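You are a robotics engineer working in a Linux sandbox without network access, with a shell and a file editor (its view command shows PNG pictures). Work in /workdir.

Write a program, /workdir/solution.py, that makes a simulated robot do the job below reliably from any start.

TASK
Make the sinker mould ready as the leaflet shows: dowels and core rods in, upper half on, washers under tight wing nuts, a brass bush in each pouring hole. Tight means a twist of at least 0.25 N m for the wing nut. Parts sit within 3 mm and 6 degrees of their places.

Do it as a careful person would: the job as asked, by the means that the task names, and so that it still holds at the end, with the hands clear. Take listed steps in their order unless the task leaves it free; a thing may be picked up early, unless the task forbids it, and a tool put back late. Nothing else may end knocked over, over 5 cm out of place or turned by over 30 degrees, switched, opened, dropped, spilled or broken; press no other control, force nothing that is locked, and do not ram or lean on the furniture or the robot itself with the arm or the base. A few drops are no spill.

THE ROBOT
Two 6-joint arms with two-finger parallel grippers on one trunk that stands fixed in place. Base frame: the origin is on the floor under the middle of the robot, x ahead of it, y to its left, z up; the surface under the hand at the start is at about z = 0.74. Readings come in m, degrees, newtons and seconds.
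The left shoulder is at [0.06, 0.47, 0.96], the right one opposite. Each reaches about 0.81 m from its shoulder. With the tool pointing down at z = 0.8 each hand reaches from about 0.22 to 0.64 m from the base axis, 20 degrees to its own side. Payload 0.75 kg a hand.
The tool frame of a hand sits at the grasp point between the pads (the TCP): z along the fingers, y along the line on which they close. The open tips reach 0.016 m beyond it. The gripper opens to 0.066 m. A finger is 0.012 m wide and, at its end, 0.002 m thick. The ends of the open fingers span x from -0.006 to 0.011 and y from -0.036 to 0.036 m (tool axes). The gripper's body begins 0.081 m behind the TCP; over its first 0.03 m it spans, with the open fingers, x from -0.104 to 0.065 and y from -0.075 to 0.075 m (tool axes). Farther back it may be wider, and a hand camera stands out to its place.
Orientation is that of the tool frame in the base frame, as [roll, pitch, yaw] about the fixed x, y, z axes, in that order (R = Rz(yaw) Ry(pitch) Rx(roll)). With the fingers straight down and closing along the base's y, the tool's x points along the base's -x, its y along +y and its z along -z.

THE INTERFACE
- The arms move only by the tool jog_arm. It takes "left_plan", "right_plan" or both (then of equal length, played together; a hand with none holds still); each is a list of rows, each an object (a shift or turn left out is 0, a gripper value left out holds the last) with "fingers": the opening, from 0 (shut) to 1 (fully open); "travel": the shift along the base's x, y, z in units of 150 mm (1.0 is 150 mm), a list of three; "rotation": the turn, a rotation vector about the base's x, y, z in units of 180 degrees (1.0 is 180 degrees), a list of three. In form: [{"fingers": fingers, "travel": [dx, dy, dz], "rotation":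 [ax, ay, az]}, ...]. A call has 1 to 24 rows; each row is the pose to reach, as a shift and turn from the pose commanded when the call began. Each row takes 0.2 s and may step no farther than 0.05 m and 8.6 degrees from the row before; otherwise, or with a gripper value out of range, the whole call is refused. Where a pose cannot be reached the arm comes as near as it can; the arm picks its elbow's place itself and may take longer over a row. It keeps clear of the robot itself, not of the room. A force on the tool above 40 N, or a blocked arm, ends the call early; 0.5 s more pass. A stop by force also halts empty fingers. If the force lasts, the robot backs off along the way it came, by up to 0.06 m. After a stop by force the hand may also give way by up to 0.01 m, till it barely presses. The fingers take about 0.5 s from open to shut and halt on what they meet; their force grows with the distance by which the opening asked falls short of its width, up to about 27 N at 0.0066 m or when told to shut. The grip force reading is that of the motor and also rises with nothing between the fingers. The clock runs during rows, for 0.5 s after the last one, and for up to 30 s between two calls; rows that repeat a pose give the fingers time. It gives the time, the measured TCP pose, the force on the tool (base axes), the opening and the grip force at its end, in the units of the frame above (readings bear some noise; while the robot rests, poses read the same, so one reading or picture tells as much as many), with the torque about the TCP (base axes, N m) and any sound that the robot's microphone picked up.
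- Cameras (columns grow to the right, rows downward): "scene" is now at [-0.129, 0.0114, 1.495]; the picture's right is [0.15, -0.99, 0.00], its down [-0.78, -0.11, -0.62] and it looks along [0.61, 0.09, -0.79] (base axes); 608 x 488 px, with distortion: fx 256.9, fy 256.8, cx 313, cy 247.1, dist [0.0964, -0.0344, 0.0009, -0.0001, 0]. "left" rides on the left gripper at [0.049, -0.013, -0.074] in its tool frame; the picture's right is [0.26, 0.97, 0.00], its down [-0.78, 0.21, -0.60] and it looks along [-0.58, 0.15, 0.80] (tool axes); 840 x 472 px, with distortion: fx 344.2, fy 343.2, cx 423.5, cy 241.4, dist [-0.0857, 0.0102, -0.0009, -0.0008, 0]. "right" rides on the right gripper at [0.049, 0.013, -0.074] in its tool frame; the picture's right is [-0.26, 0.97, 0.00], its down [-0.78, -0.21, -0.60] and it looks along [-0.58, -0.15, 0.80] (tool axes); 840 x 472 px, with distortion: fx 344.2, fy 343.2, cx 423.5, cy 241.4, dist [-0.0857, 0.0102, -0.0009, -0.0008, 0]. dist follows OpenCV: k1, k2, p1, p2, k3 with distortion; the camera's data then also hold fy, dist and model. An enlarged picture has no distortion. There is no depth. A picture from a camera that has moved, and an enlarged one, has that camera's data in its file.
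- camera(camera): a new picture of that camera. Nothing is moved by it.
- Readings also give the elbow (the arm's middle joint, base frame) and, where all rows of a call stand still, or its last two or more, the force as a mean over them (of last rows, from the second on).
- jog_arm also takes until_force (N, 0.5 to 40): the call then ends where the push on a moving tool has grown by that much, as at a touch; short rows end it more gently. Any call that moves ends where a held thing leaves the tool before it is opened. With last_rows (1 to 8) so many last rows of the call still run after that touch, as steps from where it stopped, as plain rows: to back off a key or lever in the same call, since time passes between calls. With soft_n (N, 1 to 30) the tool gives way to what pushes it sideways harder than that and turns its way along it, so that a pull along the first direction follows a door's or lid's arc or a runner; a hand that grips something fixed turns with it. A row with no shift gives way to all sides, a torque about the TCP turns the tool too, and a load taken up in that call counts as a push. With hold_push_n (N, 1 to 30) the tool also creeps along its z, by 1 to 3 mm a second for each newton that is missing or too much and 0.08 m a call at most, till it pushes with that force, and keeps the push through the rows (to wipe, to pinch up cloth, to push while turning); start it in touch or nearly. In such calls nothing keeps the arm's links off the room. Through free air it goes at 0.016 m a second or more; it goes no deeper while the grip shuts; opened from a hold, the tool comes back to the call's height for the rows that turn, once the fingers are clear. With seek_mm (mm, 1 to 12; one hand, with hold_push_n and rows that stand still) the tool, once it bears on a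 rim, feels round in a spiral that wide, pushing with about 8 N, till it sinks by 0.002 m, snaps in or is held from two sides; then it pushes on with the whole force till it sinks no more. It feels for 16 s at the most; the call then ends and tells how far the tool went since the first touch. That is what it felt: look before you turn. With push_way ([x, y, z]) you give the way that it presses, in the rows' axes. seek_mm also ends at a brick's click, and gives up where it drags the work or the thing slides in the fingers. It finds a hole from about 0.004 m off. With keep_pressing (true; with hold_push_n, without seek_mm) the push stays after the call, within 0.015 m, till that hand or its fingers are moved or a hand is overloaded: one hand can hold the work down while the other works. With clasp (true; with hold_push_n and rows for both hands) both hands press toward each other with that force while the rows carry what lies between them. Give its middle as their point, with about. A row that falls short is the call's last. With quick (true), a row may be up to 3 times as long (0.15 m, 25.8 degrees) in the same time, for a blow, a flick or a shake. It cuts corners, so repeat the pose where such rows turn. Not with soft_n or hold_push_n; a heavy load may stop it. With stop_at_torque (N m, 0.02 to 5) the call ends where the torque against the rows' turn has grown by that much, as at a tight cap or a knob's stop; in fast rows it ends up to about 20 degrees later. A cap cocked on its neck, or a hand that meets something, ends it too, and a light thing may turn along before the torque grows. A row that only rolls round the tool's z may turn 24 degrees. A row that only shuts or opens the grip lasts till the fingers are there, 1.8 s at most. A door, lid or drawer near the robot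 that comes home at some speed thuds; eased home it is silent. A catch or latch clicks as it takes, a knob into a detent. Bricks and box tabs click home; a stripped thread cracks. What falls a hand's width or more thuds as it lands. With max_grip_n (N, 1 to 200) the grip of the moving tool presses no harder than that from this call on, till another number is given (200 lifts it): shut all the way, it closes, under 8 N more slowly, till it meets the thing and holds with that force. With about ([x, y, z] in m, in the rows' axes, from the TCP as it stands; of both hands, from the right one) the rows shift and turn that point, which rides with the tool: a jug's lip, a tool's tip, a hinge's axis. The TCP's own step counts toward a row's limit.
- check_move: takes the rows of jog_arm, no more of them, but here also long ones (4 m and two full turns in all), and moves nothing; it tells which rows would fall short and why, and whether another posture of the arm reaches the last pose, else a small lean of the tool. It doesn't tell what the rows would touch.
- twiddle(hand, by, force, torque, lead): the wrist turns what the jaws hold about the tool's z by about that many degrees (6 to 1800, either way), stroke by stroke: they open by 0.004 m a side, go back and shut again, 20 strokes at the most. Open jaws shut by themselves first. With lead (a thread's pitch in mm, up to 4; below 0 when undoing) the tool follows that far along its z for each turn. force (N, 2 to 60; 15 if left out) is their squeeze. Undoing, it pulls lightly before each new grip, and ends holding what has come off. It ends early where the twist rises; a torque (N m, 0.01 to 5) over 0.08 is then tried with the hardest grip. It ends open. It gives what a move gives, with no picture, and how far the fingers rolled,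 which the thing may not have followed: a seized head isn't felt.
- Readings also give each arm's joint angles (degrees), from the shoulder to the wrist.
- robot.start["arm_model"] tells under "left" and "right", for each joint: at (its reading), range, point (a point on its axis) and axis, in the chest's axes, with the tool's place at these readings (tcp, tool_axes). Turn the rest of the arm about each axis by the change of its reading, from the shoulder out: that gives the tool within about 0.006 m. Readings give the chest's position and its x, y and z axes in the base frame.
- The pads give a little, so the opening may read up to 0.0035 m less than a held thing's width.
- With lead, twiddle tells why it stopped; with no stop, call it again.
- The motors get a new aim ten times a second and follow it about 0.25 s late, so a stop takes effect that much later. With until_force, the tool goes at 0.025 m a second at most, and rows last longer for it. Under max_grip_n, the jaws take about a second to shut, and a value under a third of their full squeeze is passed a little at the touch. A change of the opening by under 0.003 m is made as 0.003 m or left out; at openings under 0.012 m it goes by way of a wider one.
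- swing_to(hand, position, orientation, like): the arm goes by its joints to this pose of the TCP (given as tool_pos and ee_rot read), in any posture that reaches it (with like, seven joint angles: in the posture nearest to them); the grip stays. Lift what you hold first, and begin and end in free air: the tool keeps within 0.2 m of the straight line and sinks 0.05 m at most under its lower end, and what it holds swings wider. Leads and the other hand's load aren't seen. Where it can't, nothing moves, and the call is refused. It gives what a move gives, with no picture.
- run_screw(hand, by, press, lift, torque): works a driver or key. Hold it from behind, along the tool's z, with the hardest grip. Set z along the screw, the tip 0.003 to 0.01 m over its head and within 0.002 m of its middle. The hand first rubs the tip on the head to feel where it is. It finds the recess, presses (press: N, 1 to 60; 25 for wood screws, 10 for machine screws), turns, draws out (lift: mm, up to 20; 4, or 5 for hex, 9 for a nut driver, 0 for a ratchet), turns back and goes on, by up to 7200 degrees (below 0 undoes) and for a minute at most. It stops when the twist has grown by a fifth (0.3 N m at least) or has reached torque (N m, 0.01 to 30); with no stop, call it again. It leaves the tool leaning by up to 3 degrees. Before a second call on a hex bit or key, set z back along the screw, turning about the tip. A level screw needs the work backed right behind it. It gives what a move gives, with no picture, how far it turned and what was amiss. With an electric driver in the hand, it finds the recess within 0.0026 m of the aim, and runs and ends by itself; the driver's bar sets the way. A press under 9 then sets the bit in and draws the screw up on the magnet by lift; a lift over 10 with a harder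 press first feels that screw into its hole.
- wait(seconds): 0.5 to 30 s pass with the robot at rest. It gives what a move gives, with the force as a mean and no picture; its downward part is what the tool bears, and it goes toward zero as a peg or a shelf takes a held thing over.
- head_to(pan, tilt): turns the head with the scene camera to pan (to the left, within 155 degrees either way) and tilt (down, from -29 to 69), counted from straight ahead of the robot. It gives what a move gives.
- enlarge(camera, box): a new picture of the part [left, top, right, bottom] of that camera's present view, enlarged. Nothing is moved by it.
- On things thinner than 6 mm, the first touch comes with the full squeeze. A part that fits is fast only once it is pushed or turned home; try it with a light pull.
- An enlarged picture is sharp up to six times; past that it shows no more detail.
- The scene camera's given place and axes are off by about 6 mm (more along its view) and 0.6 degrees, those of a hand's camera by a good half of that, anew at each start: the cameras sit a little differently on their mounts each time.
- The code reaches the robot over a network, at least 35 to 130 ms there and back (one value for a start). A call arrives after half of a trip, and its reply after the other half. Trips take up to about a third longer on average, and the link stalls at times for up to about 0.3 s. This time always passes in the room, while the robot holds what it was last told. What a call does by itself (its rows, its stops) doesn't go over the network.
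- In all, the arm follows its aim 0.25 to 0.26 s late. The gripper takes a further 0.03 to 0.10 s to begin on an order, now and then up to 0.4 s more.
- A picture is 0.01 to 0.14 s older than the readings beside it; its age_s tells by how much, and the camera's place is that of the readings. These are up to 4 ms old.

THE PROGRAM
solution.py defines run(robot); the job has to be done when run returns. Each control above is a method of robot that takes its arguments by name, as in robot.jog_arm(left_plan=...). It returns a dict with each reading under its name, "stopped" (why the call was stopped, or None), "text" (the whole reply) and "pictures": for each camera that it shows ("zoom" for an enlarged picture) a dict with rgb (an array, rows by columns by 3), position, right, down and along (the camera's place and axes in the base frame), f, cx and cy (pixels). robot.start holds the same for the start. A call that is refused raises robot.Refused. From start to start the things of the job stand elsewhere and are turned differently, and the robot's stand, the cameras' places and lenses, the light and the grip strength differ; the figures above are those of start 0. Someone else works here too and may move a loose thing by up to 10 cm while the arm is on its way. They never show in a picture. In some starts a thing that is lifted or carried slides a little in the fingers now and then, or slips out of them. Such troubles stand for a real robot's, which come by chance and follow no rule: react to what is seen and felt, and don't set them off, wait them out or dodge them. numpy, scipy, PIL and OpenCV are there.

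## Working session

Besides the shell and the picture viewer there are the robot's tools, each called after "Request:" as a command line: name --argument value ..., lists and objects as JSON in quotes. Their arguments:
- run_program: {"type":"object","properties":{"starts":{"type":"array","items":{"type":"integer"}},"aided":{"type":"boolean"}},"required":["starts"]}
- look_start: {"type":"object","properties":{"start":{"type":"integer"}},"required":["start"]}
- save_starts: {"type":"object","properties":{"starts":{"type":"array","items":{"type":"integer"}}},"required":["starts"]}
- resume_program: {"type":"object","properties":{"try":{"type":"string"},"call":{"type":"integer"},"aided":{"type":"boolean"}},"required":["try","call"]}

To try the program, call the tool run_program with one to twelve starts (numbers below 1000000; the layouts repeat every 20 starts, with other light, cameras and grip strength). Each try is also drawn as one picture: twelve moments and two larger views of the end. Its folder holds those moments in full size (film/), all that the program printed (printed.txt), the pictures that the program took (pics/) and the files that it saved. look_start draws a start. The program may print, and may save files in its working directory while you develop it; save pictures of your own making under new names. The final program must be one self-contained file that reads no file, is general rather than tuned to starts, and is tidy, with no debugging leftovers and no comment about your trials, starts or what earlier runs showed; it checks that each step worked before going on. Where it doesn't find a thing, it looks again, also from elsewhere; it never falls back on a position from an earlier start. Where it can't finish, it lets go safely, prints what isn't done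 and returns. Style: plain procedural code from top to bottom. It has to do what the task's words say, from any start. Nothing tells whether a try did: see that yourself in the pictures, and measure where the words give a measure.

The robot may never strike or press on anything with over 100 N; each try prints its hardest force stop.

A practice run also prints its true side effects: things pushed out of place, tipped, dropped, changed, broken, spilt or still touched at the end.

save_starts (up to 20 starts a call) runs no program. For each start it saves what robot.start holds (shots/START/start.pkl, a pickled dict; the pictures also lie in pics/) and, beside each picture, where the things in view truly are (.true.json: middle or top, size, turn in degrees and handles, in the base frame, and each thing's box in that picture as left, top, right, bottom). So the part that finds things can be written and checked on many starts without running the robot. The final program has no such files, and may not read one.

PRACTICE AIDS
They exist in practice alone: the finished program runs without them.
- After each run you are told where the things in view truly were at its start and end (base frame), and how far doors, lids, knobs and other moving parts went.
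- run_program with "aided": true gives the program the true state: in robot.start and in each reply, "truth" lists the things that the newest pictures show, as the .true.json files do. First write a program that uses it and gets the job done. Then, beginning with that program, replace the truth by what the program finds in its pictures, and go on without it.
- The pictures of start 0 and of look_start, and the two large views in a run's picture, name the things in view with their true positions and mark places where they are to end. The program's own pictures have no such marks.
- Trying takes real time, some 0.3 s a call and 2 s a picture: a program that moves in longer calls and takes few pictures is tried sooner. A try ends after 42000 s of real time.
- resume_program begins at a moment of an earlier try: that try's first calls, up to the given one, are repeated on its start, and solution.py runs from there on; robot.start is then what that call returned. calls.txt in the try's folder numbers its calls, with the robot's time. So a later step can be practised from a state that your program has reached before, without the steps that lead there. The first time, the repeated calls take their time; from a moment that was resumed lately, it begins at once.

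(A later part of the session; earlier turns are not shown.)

```bash
cd /workdir && cat src/p8_handle.py
```

```text
# ---------------------------------------------------------------- picking up and putting down

UPPER_MASS = 0.5
# How far above its seat a part first meets the mould, and the points of the part that meet it (millimetres).
ENTRY = dict(dowel=15, rod=3.5, upper=28, washer=12, nut=8, bush=7.6)
LEADS = dict(dowel=[(0, 0, -15)], rod=[(0, 0, -10), (0, 0, 37)], upper=[(x, 0, -8) for x in STUD_X],
             washer=[(0, 0, -2)], nut=[(0, 0, -10)], bush=[(0, 0, -11)])
# How far over its seat a part is let go at most, and how far down it is taken if not all the way (millimetres).
RELEASE_HEIGHT = dict(dowel=5, rod=4, upper=5, washer=9.5, nut=14, bush=4.5)
DEEP_ENOUGH = dict(washer=8.5, nut=5)
# How far a part that has been let into its seat may be from it.
SEAT_PLAY = {kind: doubt(np.array([0.4, 1.2 if kind == "rod" else 0.4, 2.5]), 0.5) for kind in PARTS}
# The wrist's strokes on a wing nut: the fingers go some way before they meet the wings.
WING_PLAY = 43 * DEG
STROKE, STROKE_END = np.pi + WING_PLAY, 160 * DEG
ROUND_HUB, CLEAR_OF_WINGS = 22 * MM, 58 * MM
# The torque (N m) to which a nut is tightened; it leaves a margin for the friction in the wrist.
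TIGHT = 0.5


def opening_for(room, T, width):
    """The widest opening for which the finger tips have room at T."""
    spaces = np.array([tip_room(room.tips, T[None], width, play)[0] for play in PLAYS])
    return width + PLAYS[np.argmax(spaces > min(spaces.max(), 0) - MM)]


def grip_pose(job, move):
    """The tool's pose for a move's grip, with the finger tips just clear of the ground, and the opening to come with."""
    room, T = room_of(job, move.thing), move.thing.T @ move.turn @ move.grip.T
    opening = opening_for(room, T, move.grip.width)
    space = tip_room(room.plain.ravel(), T[None], move.grip.width, opening - move.grip.width)[0]
    return lifted(job, move.hand, T, np.clip(0.7 * MM - space, 0, LEEWAY)), opening


def come_down(job, hand, T, point):
    """Lowers a point of the tool the last centimetre, making up for what the first steps missed."""
    extra = np.zeros(3)
    for height in (11, 7, 3, 0, 0, 0):
        goal = lifted(job, hand, T, height * MM)
        creep(job, hand, pose(extra) @ goal, point)
        off = apply(tool_of(job, hand), point) - apply(goal, point)
        if not height and off[2] < 0.6 * MM:
            break
        extra -= off * ([0.4, 0.4, 0] if height else [0, 0, 0.8])


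def is_gripping(arm):
    return arm.opening > arm.asked + 0.7 * MM


def check_loose(job, hand, thing):
    """Looks at a thing before it is touched; a part that fits poorly where it was is made out anew."""
    view = look(job, hand, thing)
    if not follow_up(job, view, thing, (0.7, 1.5), (3, 6)) and (thing.kind in LARGE or not identify(job, view, thing)):
        thing.sure = False
        raise Trouble(f"the {thing.kind} is not where it was")
    if thing.kind == "nut":
        settle(job, thing)


def find_held(job, hand, view):
    """Tells whether a view shows how the held part sits in the hand."""
    thing = job.arms[hand].held
    if not is_gripping(job.arms[hand]):
        raise Trouble(f"the {thing.kind} has slipped out of the hand")
    return bool(follow_up(job, view, thing, (0.4, 1.5), (2.5, 9)))


def still_serves(job, move):
    """Looks at a part from the hand's present place and tells whether the move to take it still stands."""
    before = grip_pose(job, move)[0]
    check_loose(job, move.hand, move.thing)
    moved = gap(grip_pose(job, move)[0], before)
    costs = grip_costs(job, room_of(job, move.thing), [move.thing.T], move.turn[None], [move.grip])[0]
    return np.linalg.norm(moved / np.repeat([0.02, 0.4], 3)) < 1 and costs[0, HANDS.index(move.hand), 0] < move.effort + 2


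def come_near(job, move):
    """Takes a hand to just over the part of a move; tells whether two looks on the way bear the move out."""
    T, opening = grip_pose(job, move)
    travel(job, move.hand, lifted(job, move.hand, T, 0.05), opening)
    if not still_serves(job, move):
        return False
    glide(job, move.hand, lifted(job, move.hand, grip_pose(job, move)[0], 0.016), rest=1)
    if still_serves(job, move):
        return True
    glide(job, move.hand, lifted(job, move.hand, tool_of(job, move.hand), 0.03))
    return False


def pick_up(job, move, route):
    """Takes a part and tells in which hand; the move is chosen anew if a closer look speaks against it."""
    thing = move.thing
    thing.tries += 1
    for _ in range(4):
        if come_near(job, move):
            break
        move = best_move(job, thing, route)
        if move.cost == np.inf:
            raise Trouble(f"no grip for the {thing.kind}")
    else:
        raise Trouble(f"no steady grip for the {thing.kind}")
    hand, arm = move.hand, job.arms[move.hand]
    T, opening = grip_pose(job, move)
    set_jaws(job, hand, opening)
    come_down(job, hand, T, TIP)
    set_jaws(job, hand, 0)
    thing.sure = thing.surveyed = False
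    for board in known(job, *BOARDS):
        if np.linalg.norm((board.T - T)[:2, 3]) < 0.18:
            shake(job, board, 0.3, 0.1)
    if not (is_gripping(arm) and -4.5 * MM < arm.opening - move.grip.width < 3 * MM):
        set_jaws(job, hand, opening)
        raise Trouble(f"the fingers missed the {thing.kind}")
    meant = inverse(move.grip.T)
    held = nudge(meant, gap(inverse(tool_of(job, hand)) @ thing.T @ move.turn, meant) * [1, 0, 1, 0, 1, 0])
    believe(job, thing, held, doubt(0.8, 8 if thing.kind == "nut" else 2.5), hand)
    arm.held, arm.grip, arm.load = thing, move.grip, UPPER_MASS * (thing.kind == "upper")
    glide(job, hand, lifted(job, hand, T, 0.045), 7 * MM, rest=1)
    find_held(job, hand, look(job, hand))
    return hand


def let_go(job, hand):
    """Opens the hand and draws it up; the part has been entered where it should come to rest, and is looked for there."""
    arm = job.arms[hand]
    thing, T = arm.held, tool_of(job, hand)
    arm.held, arm.load = None, 0
    if thing.kind == "upper":
        follow(job, hand, [arm.q])
    set_jaws(job, hand, opening_for(room_of(job, thing), T, arm.grip.width))
    if is_rolled(T):
        T = pose(T[:3, 2] * [-0.026, -0.026, -0.002]) @ T
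        glide(job, hand, T, 7 * MM, rest=1)
    glide(job, hand, lifted(job, hand, T, 0.04), 7 * MM, rest=1)
    thing.sure = bool(follow_up(job, look(job, hand, thing), thing, (0.3, 1), (3, 10)))


def set_down(job, hand, route, index, turned):
    """Lets a held part go at a place of its route, from which it falls into that place's rest."""
    thing, goal, rest = job.arms[hand].held, route.places[index] @ turned, route.rests[index] @ turned
    travel(job, hand, lifted(job, hand, goal @ inverse(thing.T), 0.04))
    glide(job, hand, lifted(job, hand, goal @ inverse(thing.T), 0.018), rest=1)
    height = -0.5 * MM if find_held(job, hand, look(job, hand)) else 3 * MM
    come_down(job, hand, raised(goal, height) @ inverse(thing.T), thing.T[:3, 3])
    rest = nudge(rest, np.r_[gap(place_of(job, thing), goal)[:2], 0, 0, 0, 0])
    believe(job, thing, rest, doubt(0.8, 2), sway=np.diag([1, 1, 0, 0, 0, 1]) @ tool_sway(job, hand, rest[:3, 3]))
    let_go(job, hand)


def misfit(job, thing, seat):
    """How far each leading point of a part is from where it belongs."""
    leads = np.array(LEADS[thing.kind]) * MM
    return apply(place_of(job, thing), leads) - apply(job.base.T @ seat, leads)


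def hold_over(job, hand, seat, height):
    """Holds a part some millimetres over a seat; a nut keeps the heading that it has."""
    thing, goal = job.arms[hand].held, raised(job.base.T @ seat, height * MM)
    if thing.kind == "nut":
        goal = goal @ spin(2, yaw_of(inverse(goal) @ place_of(job, thing)))
    creep(job, hand, goal @ inverse(thing.T), apply(thing.T, np.mean(LEADS[thing.kind], 0) * MM))


def check_both(job, hand):
    """Finds the mould and, as it tells, the held part in one picture.

    The upper half hides the mould from the hand's own camera, so there the scene camera helps out.
    """
    thing, view = job.arms[hand].held, look(job, hand, job.base)
    seen = find_held(job, hand, view)
    if thing.kind == "upper":
        view = glance(job, job.base.T[:3, 3] + 0.04 * EZ)
    if not follow_up(job, view, job.base, (0.3, 0.1), (2.5, 1.5)):
        raise Trouble("the mould is not where it was")
    if thing.kind == "upper":
        sight(job, view, thing)
    return seen


def line_up(job, hand, seat, extra):
    """Brings a held part just over where it enters a seat; extra gathers what the aim has to lead by."""
    thing, seen = job.arms[hand].held, False
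    height = ENTRY[thing.kind] + 2.5
    for tries in range(8):
        for more in (6, 3, 0):
            hold_over(job, hand, pose(extra) @ seat, height + more)
        seen = seen or check_both(job, hand)
        if not seen and tries > 1:
            raise Trouble(f"the {thing.kind} is not seen in the hand")
        off = misfit(job, thing, seat) @ job.base.T[:3, :3] - height * MM * EZ
        if seen and np.linalg.norm(off[:, :2], axis=1).max() < (0.4 + 0.07 * tries) * MM:
            break
        extra -= off.mean(0) * (0.6 if tries else 0.3)


def height_over(job, thing, seat):
    """How many millimetres a part's highest leading point is over where it belongs."""
    return misfit(job, thing, seat)[:, 2].max() / MM


def lower(job, hand, aim, seat):
    """Lowers a held part step by step until it is in its seat or stays behind."""
    thing = job.arms[hand].held
    wanted = ENTRY[thing.kind] - 1
    for step in range(10):
        hold_over(job, hand, aim, wanted)
        height = misfit(job, thing, seat)[:, 2].mean() / MM
        if height < DEEP_ENOUGH.get(thing.kind, 0.8) or height > wanted + 4.5:
            break
        wanted = max(wanted - (3 if step < 2 else 5), min(wanted - 3, -1))


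def feel_in(job, hand):
    """Lets a held part that bears on a rim feel round for its hole and sink into it."""
    arm = job.arms[hand]
    note_readings(job, job.robot.jog_arm(**{hand + "_plan": [{}, {}]}, hold_push_n=6, seek_mm=3, push_way=[0, 0, -1]))
    arm.way = np.zeros(6)
    swing(job, hand, aim_for(arm, hand, arm.q, arm.q))
    check_both(job, hand)


def insert(job, hand, seat):
    """Lowers a held part into its seat, with a new aim each time that it does not find its way in."""
    def is_in():
        return height_over(job, thing, seat) < RELEASE_HEIGHT[thing.kind]

    thing, extra = job.arms[hand].held, np.zeros(3)
    entry = ENTRY[thing.kind]
    travel(job, hand, lifted(job, hand, job.base.T @ seat @ inverse(thing.T), (entry + 25) * MM))
    check_both(job, hand)
    glide(job, hand, raised(job.base.T @ seat, (entry + 6) * MM) @ inverse(thing.T), 6 * MM)
    for tries in range(6):
        aim = pose(np.r_[job.dice.normal(size=2), 0] * 0.1 * tries * MM) @ seat
        line_up(job, hand, aim, extra)
        lower(job, hand, pose(extra) @ aim, seat)
        for _ in range(dict(upper=3, dowel=1, bush=1, washer=tries // 2).get(thing.kind, 0)):
            if not is_in():
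                feel_in(job, hand)
        if is_in():
            return
    raise Trouble(f"the {thing.kind} does not go in")


def note_seat(job, thing, seats):
    """Enters a part as seated if it is seen in one of some seats, and tells so; a rod in its groove can't be high."""
    local = inverse(job.base.T) @ thing.T
    leeway = np.array([1.5, 2.8, 5] if thing.kind == "rod" else [2.5, 2.5, 2.5]) * MM
    for seat in seats if thing.sure else ():
        askew = np.linalg.norm(gap(local, seat)[3:]) if thing.kind == "upper" else angle_between(local[:3, 2], seat[:3, 2])
        if np.linalg.norm(gap(local, seat)[:3] / leeway) < 1 and askew < (1 if thing.kind == "upper" else 5) * DEG:
            thing.seat = local
            job.base.kind = "mould" if thing.kind == "upper" else job.base.kind
            carry_along(job)
    return thing.seat is not None


def sticks(job, upper):
    """Whether the upper half is over its seat, but higher at one end."""
    off = misfit(job, upper, SEATS["upper"][0])
    return upper.sure and np.abs(off[:, :2]).max() < 3 * MM and 2.5 * MM < off[:, 2].max() and off[:, 2].min() < 10 * MM


def bear_on(job, thing, point, force, shift=0 * EZ):
    """Presses with shut fingers on a point of a thing, leads it along a shift if one is given, and looks at it again."""
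    hand, T = pose_over(job, apply(thing.T, point), TIP[2], 0)
    if hand is None:
        raise Trouble(f"no finger gets at the {thing.kind}")
    arm = job.arms[hand]
    travel(job, hand, lifted(job, hand, T, 0.04), FULL_OPENING)
    check_loose(job, hand, thing)
    set_jaws(job, hand, 0)
    T = pose(apply(thing.T, point), T[:3, :3]) @ pose(-TIP)
    glide(job, hand, lifted(job, hand, T, 0.016), rest=1)
    come_down(job, hand, T, TIP)
    push = yielding(hand, arm.q, 0, -force * EZ) - yielding(hand, arm.q, 0)
    path = [arm.q] * 3 + line_to(job, hand, pose(shift - 3 * MM * EZ) @ T, 4 * MM)
    aims = [aim_for(arm, hand, q, last) + min(1, i / 3) * push for i, (q, last) in enumerate(zip(path[1:], path), 1)]
    send(job, hand, aims + aims[-1:] * 2)
    thing.T, thing.surveyed = pose(shift) @ thing.T, False
    glide(job, hand, lifted(job, hand, tool_of(job, hand), 0.045), rest=1)
    set_jaws(job, hand, FULL_OPENING)
    thing.sure = bool(follow_up(job, look(job, hand, thing), thing, (0.3, 0.5), (3, 3))) and not shift.any()


def slide_aside(job, thing):
    """Slides a part under a finger tip to where there is more room."""
    solid = FORMS[thing.kind].solids[0]
    up = thing.T[2, :3]
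    thing.tries += 1
    bear_on(job, thing, solid["middle"] + up * ((solid["corners"] - solid["middle"]) @ up).max(), 2, best_slide(job, thing))


# ---------------------------------------------------------------- the wing nuts

def find_on_stud(job, view, nut, seat, vague):
    """Tells whether a view shows a nut on a stud, about as it is believed to be or else turned any way."""
    def try_at(yaw, play, least):
        spread = doubt(np.array([0.2, 0.2, play]), np.array([0.3, 0.3, 9]))
        believe_on_base(job, nut, seat @ pose(np.clip(local[2, 3], 0, 8 * MM) * EZ) @ spin(2, yaw), spread)
        return sight(job, view, nut, least=least) or Record(support=0, good=False)

    local = inverse(job.base.T @ seat) @ nut.T
    if not vague and try_at(yaw_of(local), 0.6, 0.6).good:
        return True
    return try_at(max(np.arange(0, 180, 18) * DEG, key=lambda yaw: try_at(yaw, 3, 1).support), 3, 0.5).good


def on_stud(job, hand, nut, vague=False):
    """Looks at a nut on its stud and gives its height over the seat."""
    view = look(job, hand, job.base)
    if not follow_up(job, view, job.base, (0.2, 0.1), (2.5, 1.5)):
        raise Trouble("the mould is not where it was")
    if not find_on_stud(job, view, nut, nut.stud, vague):
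        nut.stud = None
        lose(job, nut)
        raise Trouble("the nut is not on its stud")
    return nut.T[2, 3] - (job.base.T @ nut.stud)[2, 3]


def over_stud(job, nut, height):
    """The tool's pose on the stud's axis and square to the wings, with the tips at a height over the nut's seat."""
    return job.base.T @ nut.stud @ spin(2, yaw_of(inverse(job.base.T) @ nut.T)) @ pose(height * EZ) @ DOWN @ pose(-TIP * EZ)


def wound_back(job, hand, T):
    """T turned by half turns so that the wrist has a whole stroke ahead of it."""
    roll, first = readings_for(job, hand, T)[0][5], STROKE_END - STROKE - 20 * DEG
    return T @ spin(2, (roll - first) % np.pi + first - roll)


def straddle(job, hand, nut):
    """Sets the open hand round the nut, ready for a stroke."""
    arm = job.arms[hand]
    for _ in range(4):
        T = wound_back(job, hand, over_stud(job, nut, -4 * MM))
        roll = readings_for(job, hand, T)[0][5]
        if abs(roll - arm.q[5]) > 15 * DEG:
            swing(job, hand, np.r_[arm.aim[:5], roll])
        off = apply(tool_of(job, hand), TIP * EZ) - apply(T, TIP * EZ)
        if np.linalg.norm(off * [1, 1, 0.5]) < 1.5 * MM:
            break
        creep(job, hand, T, TIP * EZ)


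def twist(job, hand):
    """Rolls the wrist clockwise to the end of its stroke; tells whether it met a resistance before."""
    arm = job.arms[hand]
    for _ in range(6):
        axis, angles = chain(hand, arm.aim)[0][:3, 2], np.arange(8 * DEG, min(STROKE_END + 4 * DEG - arm.aim[5], 3), 8 * DEG)
        if not len(angles):
            break
        rows = [dict(rotation=list(axis * angle / np.pi)) for angle in angles]
        reply = job.robot.jog_arm(**{hand + "_plan": rows}, stop_at_torque=0.3)
        stopped = reply["stopped"] or ""
        if "torque" in stopped or "left the tool" in stopped:
            note_readings(job, reply)
            swing(job, hand, np.r_[arm.aim[:5], arm.q[5]])
            if "torque" in stopped:
                return True
        else:
            take_reply(job, hand, reply)
            arm.aim = arm.aim + angles[-1] * np.eye(6)[5]
    return False


def tighten(job, hand):
    """Presses on the wings until the wrist steadily bears the torque that is wanted; tells whether it came to that."""
    arm, torques = job.arms[hand], [0]
    while len(torques) < 16 and arm.q[5] < JOINT_HIGH[5] - 4 * DEG and min(torques[-2:]) < TIGHT:
        swing(job, hand, np.r_[arm.aim[:5], arm.q[5] + 4 * DEG])
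        torques.append(arm.torque)
    swing(job, hand, np.r_[arm.aim[:5], arm.q[5] - 3 * DEG])
    return min(torques[-2:]) >= TIGHT


def start_nut(job, hand, seat):
    """Sets a held nut on its stud, gives it its first turn and lets go."""
    arm = job.arms[hand]
    nut = arm.held
    roll = readings_for(job, hand, job.base.T @ seat @ inverse(nut.T))[0][5]
    insert(job, hand, seat @ spin(2, roll + STROKE_END))
    twist(job, hand)
    local = seat @ pose(7 * MM * EZ) @ spin(2, yaw_of(inverse(job.base.T) @ place_of(job, nut)))
    believe_on_base(job, nut, local, doubt(1, 1))
    arm.held, nut.stud = None, seat
    set_jaws(job, hand, CLEAR_OF_WINGS)
    creep(job, hand, tool_of(job, hand))


def run_down(job, nut):
    """Turns a started nut down by its wings between loose fingers, and tightens it."""
    above = over_stud(job, nut, 0.025)
    hand = min(HANDS, key=lambda hand: strain(job, hand, np.array([wound_back(job, hand, above)]))[0] + job.arms[hand].parked)
    if np.linalg.norm((tool_of(job, hand) - above)[:3, 3]) > 0.04:
        travel(job, hand, wound_back(job, hand, above), CLEAR_OF_WINGS)
    heights = [on_stud(job, hand, nut, vague=True)]
    while len(heights) < 28 and (len(heights) < 9 or heights[-1] < max(heights[-7:]) - MM):
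        straddle(job, hand, nut)
        heights.append(on_stud(job, hand, nut))
        straddle(job, hand, nut)
        set_jaws(job, hand, ROUND_HUB)
        tight = twist(job, hand) and tighten(job, hand)
        nut.T = pose(nut.T[:3, 3]) @ spin(2, yaw_of(tool_of(job, hand)) + WING_PLAY)
        set_jaws(job, hand, CLEAR_OF_WINGS)
        if tight:
            glide(job, hand, lifted(job, hand, tool_of(job, hand), 0.03), rest=1)
            on_stud(job, hand, nut)
            nut.sure = True
            if note_seat(job, nut, [nut.stud]):
                return
            break
    raise Trouble("the nut does not go down")


# ---------------------------------------------------------------- drawing the base

def compliance(hand, q):
    T, points, axes = chain(hand, q)
    J = np.cross(axes, T[:3, 3] - points).T
    return J / STIFFNESS @ J.T


def draw_along(job, stroke):
    """Eases the weight of the gripped base and leads it along a stroke, pulling as hard as it takes."""
    hand, arm = stroke.hand, job.arms[stroke.hand]
    first, end = tool_of(job, hand), np.array([stroke.end * DRAG_X, BLOCK_Y * MM, 0])
    goal, lift = on_base(stroke.states[-1], *end[:2]), -3 if abs(first[2, 1]) > 0.1 else 3
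    pull = 4 * unit(goal - apply(job.base.T, end)[:2])
    for _ in range(len(stroke.states) + 8):
        T = tool_of(job, hand)
        step = goal - apply(T, TIP)[:2]
        if np.linalg.norm(step) < 6 * MM or arm.opening < 0.045:
            break
        step *= min(1, 0.012 / np.linalg.norm(step))
        wanted = pose(np.r_[apply(T, TIP)[:2] + step, apply(first, TIP)[2]]) @ spin(2, yaw_of(T @ inverse(first)))
        q, reach = readings_for(job, hand, wanted @ pose(R=first[:3, :3]) @ pose(-TIP))
        if reach > LONGEST_REACH:
            break
        aim = q + yielding(hand, q, 0, np.r_[pull, lift]) + np.sign(q - arm.q) * FRICTION_LAG * [1, 1, 1, 0, 0, 0]
        send(job, hand, [(aim + arm.aim) / 2, aim, aim])
        short = step - (apply(tool_of(job, hand), TIP) - apply(T, TIP))[:2]
        pull = pull + 0.8 * np.linalg.solve(compliance(hand, q)[:2, :2], short)
        pull *= min(1, 28 / np.linalg.norm(pull))
    for _ in range(2):
        send(job, hand, [arm.q + yielding(hand, arm.q, 0)] * 2)


def drag(job, stroke):
    """Takes the base by one end, draws it along a stroke and finds it again."""
    hand, base = stroke.hand, job.base
    travel(job, hand, lifted(job, hand, base.T @ stroke.grip, 0.06), FULL_OPENING)
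    check_loose(job, hand, base)
    glide(job, hand, lifted(job, hand, base.T @ stroke.grip, 0.025), rest=1)
    glide(job, hand, base.T @ stroke.grip, 6 * MM, rest=1)
    set_jaws(job, hand, 0)
    held = inverse(tool_of(job, hand)) @ base.T
    try:
        draw_along(job, stroke)
    except Trouble as trouble:
        print(trouble)
    T = tool_of(job, hand)
    believe(job, base, pose([*(T @ held)[:2, 3], TABLE]) @ spin(2, yaw_of(T @ held)), doubt(0.01, 0.01))
    for board in known(job, *BOARDS):
        shake(job, board, 1, 0.3)
    set_jaws(job, hand, FULL_OPENING)
    glide(job, hand, lifted(job, hand, T, 0.07), rest=1)
    if not follow_up(job, look(job, hand, base), base, (7, 3.5), (14, 7)):
        raise Trouble("the base is not where it was drawn")
```

```bash
cd /workdir && cat src/p9_job.py
```

```text
# ---------------------------------------------------------------- knowing where everything is

GOOD_AGREEMENT = 0.75


def new_job(robot):
    job = Record(robot=robot, arms={}, things=[], front=0.22, clutter=np.full(MAP_SIZE, TABLE, np.float32),
                 dice=np.random.default_rng(0), strokes=0, drawn_to=np.zeros(3))
    for kind in FITTINGS[:3] + tuple(kind for kind, count in PARTS.items() for _ in range(count)):
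        first = FIRST_THING + 6 * len(job.things)
        job.things.append(Record(kind=kind, slot=slice(first, first + 6), T=None, hand=None, seat=None, stud=None, tries=0))
    job.base = job.things[0]
    for hand in HANDS:
        read = read_pose(robot.start, hand)
        job.arms[hand] = Record(read=read, mount=inverse(read) @ camera_pose(robot.start["pictures"][hand]),
                                aim=joints_for(hand, read)[0], held=None, load=0, asked=FULL_OPENING, astray=True, parked=False)
    forget(job)
    note_readings(job, robot.start)
    return job


def forget(job):
    """Goes back to what is known without any picture, but for the rough places of the large things."""
    job.error, job.P = np.zeros(FIRST_THING), np.zeros((job.things[-1].slot.stop,) * 2)
    job.green, job.hints, job.mistakes, job.calibrated = {}, [], [], False
    job.P[SCENE, SCENE] = doubt(6, 0.55)
    for hand in HANDS:
        job.P[ZEROS[hand], ZEROS[hand]] = np.diag(np.array([0.8, 0.4, 0.4, 2.6, 2.6, 2.6]) * DEG) ** 2
        job.P[STAND[hand], STAND[hand]] = doubt(np.array([9, 3, 2]), np.array([0.3, 0.4, 0.05]))
        job.P[LOCAL[hand], LOCAL[hand]] = LOCAL_DOUBT
        job.P[MOUNT[hand], MOUNT[hand]] = doubt(np.array([3, 3.2, 4.5]), 0.3)
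    for thing in job.things:
        thing.sure = thing.surveyed = False
        if thing.T is not None and thing.kind in LARGE:
            shake(job, thing, 5, 1)
        else:
            thing.T = None
    carry_along(job)


def survey(job):
    """With the hands out of the way, checks each thing's place in the scene camera's view and looks for the missing."""
    for hand in HANDS:
        park(job, hand)
    view = job.scene = scene_view(job)
    for thing in known(job, *LARGE):
        if not follow_up(job, view, thing, (1, 0.4), (5, 2.5)):
            lose(job, thing)
    for thing in loose(job):
        found = thing.stud is None and sight(job, view, thing)
        if found and not found.good:
            lose(job, thing)
    job.front = front_edge(job, view)
    discover(job, view)
    chart_clutter(job, view)
    for thing in known(job):
        thing.surveyed = True


def study_fingers(job, views):
    """Learns where a hand's camera sits from its dark fingers, which stand out best in the brightest of its views."""
    brightest = {name: np.max([getattr(view, name) for view in views], 0) for name in ("smooth", "level")}
    view = Record(**{**vars(views[-1]), **brightest})
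    for finger in fingers_of(job, view.camera):
        sight(job, view, finger)


def study_all(job, views):
    """Learns from a hand's first views, trying other orders of them if they don't come to agree."""
    def memory():
        return job.error.copy(), job.P.copy(), [thing.T for thing in job.things]

    def recall(error, P, places):
        job.error, job.P = error.copy(), P.copy()
        for thing, T in zip(job.things, places):
            thing.T = T

    before, outcomes = memory(), []
    order = sorted(views, key=lambda view: -sum(weight ** 0.5 for _, weight in large_in(job, view)))
    for first in range(len(views)):
        recall(*before)
        fits = [found for view in order[first:] + order[:first] for found in study(job, view, rough=True)]
        large_in(job, views[-1])
        outcomes.append((sum(found.weight * found.support for found in fits) / sum([found.weight for found in fits], 1), memory()))
        if outcomes[-1][0] > GOOD_AGREEMENT:
            break
    recall(*max(outcomes, key=lambda outcome: outcome[0])[1])


def calibrate(job):
    """Shows each hand's camera the bench from several sides, which tells how the arm differs from its readings."""
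    for hand, side in zip(HANDS, (1, -1)):
        arm, views, mounts = job.arms[hand], [], []
        for x, y, yaw, lean in ((0.36, 0.13, -140, 0), (0.4, 0.1, -70, -20), (0.42, 0.3, -20, -30),
                                (0.42, 0.35, 50, 15), (0.4, 0.2, 100, 0)):
            travel(job, hand, pose([x, side * y, TABLE + 0.16]) @ spin(2, side * yaw * DEG) @ spin(1, lean * DEG) @ DOWN)
            views.append(hand_view(job, hand))
            mounts.append(gap(inverse(arm.read) @ views[-1].read, arm.mount))
        arm.mount = nudge(arm.mount, np.mean(mounts, 0))
        study_fingers(job, views)
        study_all(job, views)
    job.calibrated = True
    chart_clutter(job, job.scene)


def view_from_above(job, point, distance=0.075, anew=False):
    """Takes a hand over a point and gives its view, if one gets there."""
    hand, T = pose_over(job, point, distance, FULL_OPENING, anew)
    if hand is None:
        return None
    travel(job, hand, T, FULL_OPENING)
    return look(job, hand)


def inspect(job, thing):
    """Takes a close look at a part, from two sides if need be; one that is not there counts as missing."""
    for anew in (False, True):
        view = view_from_above(job, thing.T[:3, 3], anew=anew)
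        if view and (follow_up(job, view, thing, (1, 1), (5, 4)) if thing.kind == "upper" else identify(job, view, thing)):
            thing.sure = True
            break
    else:
        job.mistakes.append((thing.kind, thing.T[:3, 3]))
        thing.T, thing.surveyed = None, False
    if view:
        discover(job, view)


def inspect_all(job):
    """Inspects each part that has not had a close look since it moved, and the places where missing ones last were."""
    last = SHOULDER["right"]
    for _ in range(50):
        things = [thing for thing in loose(job) if not thing.sure and thing.stud is None]
        if things:
            thing = min(things, key=lambda thing: np.linalg.norm(thing.T[:3, 3] - last))
            last = thing.T[:3, 3]
            inspect(job, thing)
        elif job.hints:
            kind, T = job.hints.pop()
            T[2, 3] = floor_under(job, lambda _: T[:3, 3]) + 0.01
            taken = any(np.linalg.norm((thing.T - T)[:2, 3]) < 0.01 for thing in loose(job, kind))
            if kind in PARTS and missing(job, kind) and not taken:
                believe(job, missing(job, kind)[0], T, doubt(5, 5))


def search_bench(job, kind):
    """Goes over the bench with the hands' cameras until nothing of a kind is missing."""
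    job.mistakes = []
    for x, way in ((job.front + 0.08, 1), (job.front + 0.22, -1)):
        for y in np.arange(-0.52, 0.53, 0.13) * way:
            view = missing(job, kind) and view_from_above(job, np.array([x, y, TABLE + 0.02]), 0.11, anew=True)
            if view:
                discover(job, view)
                inspect_all(job)


def take_stock(job):
    survey(job)
    if not job.calibrated:
        calibrate(job)
    for thing in job.things[:3]:
        if thing.T is None:
            search_bench(job, thing.kind)
    if job.base.T is None:
        raise Trouble("the mould is not found")
    inspect_all(job)


# ---------------------------------------------------------------- the job

# How often a part is picked up, the base is drawn, and a trouble may follow another with no part seated between them.
MOST_TRIES, MOST_STROKES, MOST_IDLE = 14, 12, 12


def free_seats(job, kind):
    taken = [thing.seat for thing in job.things if thing.kind == kind and thing.seat is not None]
    return [seat for seat in SEATS[kind] if all(np.linalg.norm(gap(seat, other)[:3]) > 0.01 for other in taken)]


def move_part(job, things, seats, barred=0):
    """Takes one of some parts a step toward one of the seats, or to a parking place; tells whether any has a grip."""
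    kind = things[0].kind
    route = plan_route(job, kind, [job.base.T @ seat for seat in seats], barred)
    move = min((best_move(job, thing, route) for thing in things), key=lambda move: move.cost - 20 * lies_on_mould(job, move.thing))
    if move.cost == np.inf:
        return False
    thing, hand = move.thing, pick_up(job, move, route)
    index, turned = best_place(job, hand, route)
    if index >= len(seats):
        set_down(job, hand, route, index, turned)
    elif kind == "nut":
        start_nut(job, hand, seats[index])
    else:
        insert(job, hand, seats[index] @ turned)
        believe_on_base(job, thing, seats[index] @ turned, SEAT_PLAY[kind])
        let_go(job, hand)
        for _ in range(3):
            if kind == "upper" and sticks(job, thing):
                bear_on(job, thing, np.array([np.sign(thing.T[2, 0]) * 84, -6, 8]) * MM, 12)
        if not note_seat(job, thing, seats):
            raise Trouble(f"the {kind} does not sit right")
    return True


def make_room(job, things):
    """Helps with parts that can't be taken to a free seat: frees another seat, or takes a neighbour or a part aside."""
    def distance(other):
        return min(np.linalg.norm((other.T - thing.T)[:2, 3]) for thing in things) - FORMS[other.kind].radius

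    kind = things[0].kind
    seats = free_seats(job, kind)
    for other in known(job, kind) if kind in ("dowel", "rod", "bush") else ():
        seat = other.seat
        if seat is not None and other.tries < MOST_TRIES:
            other.seat = None
            route = plan_route(job, kind, [job.base.T @ seat])
            if any(best_move(job, thing, route).cost < np.inf for thing in things) and move_part(job, [other], seats):
                return
            other.seat = seat
    barred = sum(np.linalg.norm(MAP_POINTS - thing.T[:2, 3], axis=-1) < 0.08 for thing in things).astype(np.float32)
    for other in sorted((other for other in loose(job) if other not in things), key=distance):
        if distance(other) < 0.015 and other.stud is None and move_part(job, [other], [], barred):
            return
    slide_aside(job, min(things, key=lambda thing: thing.tries))


def search_seats(job, kind):
    """Looks whether a part that is missing is in a seat after all."""
    for seat in free_seats(job, kind):
        for thing in missing(job, kind)[:1]:
            view = view_from_above(job, (job.base.T @ seat)[:3, 3], anew=True)
            believe_on_base(job, thing, raised(seat, 4 * MM * (kind == "nut")), SEAT_PLAY[kind])
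            if view and kind == "nut" and find_on_stud(job, view, thing, seat, vague=True):
                thing.stud = seat
            elif view and kind != "nut" and follow_up(job, view, thing, (0.3, 1), (1, 3)):
                thing.sure = True
            else:
                thing.T = None


def fit_kind(job, kind):
    """Takes all parts of a kind to their seats."""
    while free_seats(job, kind):
        inspect_all(job)
        for search_there in (search_seats, search_bench):
            if not loose(job, kind):
                search_there(job, kind)
        if kind != "nut" and any(note_seat(job, thing, free_seats(job, kind)) for thing in loose(job, kind)):
            continue
        things = [thing for thing in loose(job, kind) if thing.tries < MOST_TRIES]
        started = [thing for thing in things if thing.stud is not None]
        if not things:
            raise Trouble(f"no {kind} is to be had")
        if started:
            run_down(job, started[0])
        elif not move_part(job, things, free_seats(job, kind)):
            make_room(job, things)


def bring_mould_near(job):
    """Draws the base to where the hands can work on it, after taking the parts on its way aside."""
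    before = job.strokes
    while job.strokes < MOST_STROKES and np.linalg.norm(job.base.T[:3, 3] - job.drawn_to) > 0.02:
        strokes = plan_drags(job)
        if not strokes:
            job.drawn_to = job.base.T[:3, 3]
            break
        swept = swept_cells(strokes)
        in_way = [thing for thing in loose(job) if swept.ravel()[cells_of(apply(thing.T, FORMS[thing.kind].point))].any()]
        if not any(move_part(job, [thing], [], cv2.dilate(swept, disc(10))) for thing in in_way if not thing.tries):
            job.strokes += 1
            drag(job, strokes[0])
        inspect_all(job)
    if job.strokes > before:
        take_stock(job)


def check_seated(job, kind):
    """Looks whether the seated parts of a kind still sit right; one that does not is loose again."""
    view = None
    for thing in sorted(known(job, kind), key=lambda thing: thing.seat[0, 3]):
        seat = min(SEATS[kind], key=lambda seat: np.linalg.norm(gap(seat, thing.seat)[:3]))
        local = seat @ spin(2, yaw_of(inverse(seat) @ thing.seat))
        for tries in range(view is None, 3):
            view = view_from_above(job, (job.base.T @ seat)[:3, 3], anew=tries > 1) if tries else view
            believe_on_base(job, thing, local, SEAT_PLAY[kind])
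            thing.sure = not view or bool(follow_up(job, view, thing, (0.3, 1), (3, 10)))
            if note_seat(job, thing, [seat]):
                break
        else:
            thing.sure = False
            raise Trouble(f"a {kind} has left its seat")


def free_hand(job, hand):
    """After a trouble, lifts a hand clear and has it set down what it still holds."""
    arm = job.arms[hand]
    if arm.held and not is_gripping(arm):
        lose(job, arm.held)
        arm.held, arm.load = None, 0
    if not arm.held and is_gripping(arm):
        set_jaws(job, hand, arm.opening + 6 * MM)
    arm.astray |= not arm.parked
    regain(job, hand)
    if arm.held:
        find_held(job, hand, look(job, hand))
        try:
            route = plan_route(job, arm.held.kind, [])
            place = best_place(job, hand, route)
        except Trouble:
            route = plan_route(job, arm.held.kind, [], tilts=[pose(R=place_of(job, arm.held)[:3, :3])])
            place = best_place(job, hand, route)
        set_down(job, hand, route, *place)


def do_job(job):
    take_stock(job)
    bring_mould_near(job)
    for kind in PARTS:
        if kind == "upper" and any(not lies_on_mould(job, upper) for upper in loose(job, kind)):
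            check_seated(job, "dowel")
            check_seated(job, "rod")
        fit_kind(job, kind)
    check_seated(job, "bush")


def clear_hands(job):
    for _ in range(4):
        try:
            for hand in HANDS:
                free_hand(job, hand)
            for hand in HANDS:
                park(job, hand)
            return
        except (Trouble, job.robot.Refused) as trouble:
            print(trouble)


def run(robot):
    job = new_job(robot)
    robot.head_to(pan=0, tilt=52)
    most_left, idle = np.inf, 0
    while idle < MOST_IDLE:
        try:
            do_job(job)
            break
        except (Trouble, robot.Refused) as trouble:
            print(trouble)
        left = sum(len(free_seats(job, kind)) for kind in PARTS)
        most_left, idle = min(left, most_left), 0 if left < most_left else idle + 1
        clear_hands(job)
        if idle % 4 == 3 and not any(arm.held for arm in job.arms.values()):
            forget(job)
    clear_hands(job)
    undone = [f"{len(free_seats(job, kind))} {kind}" for kind in PARTS if free_seats(job, kind)]
    print("Not in place: " + ", ".join(undone) if undone else "The mould is ready.")
```

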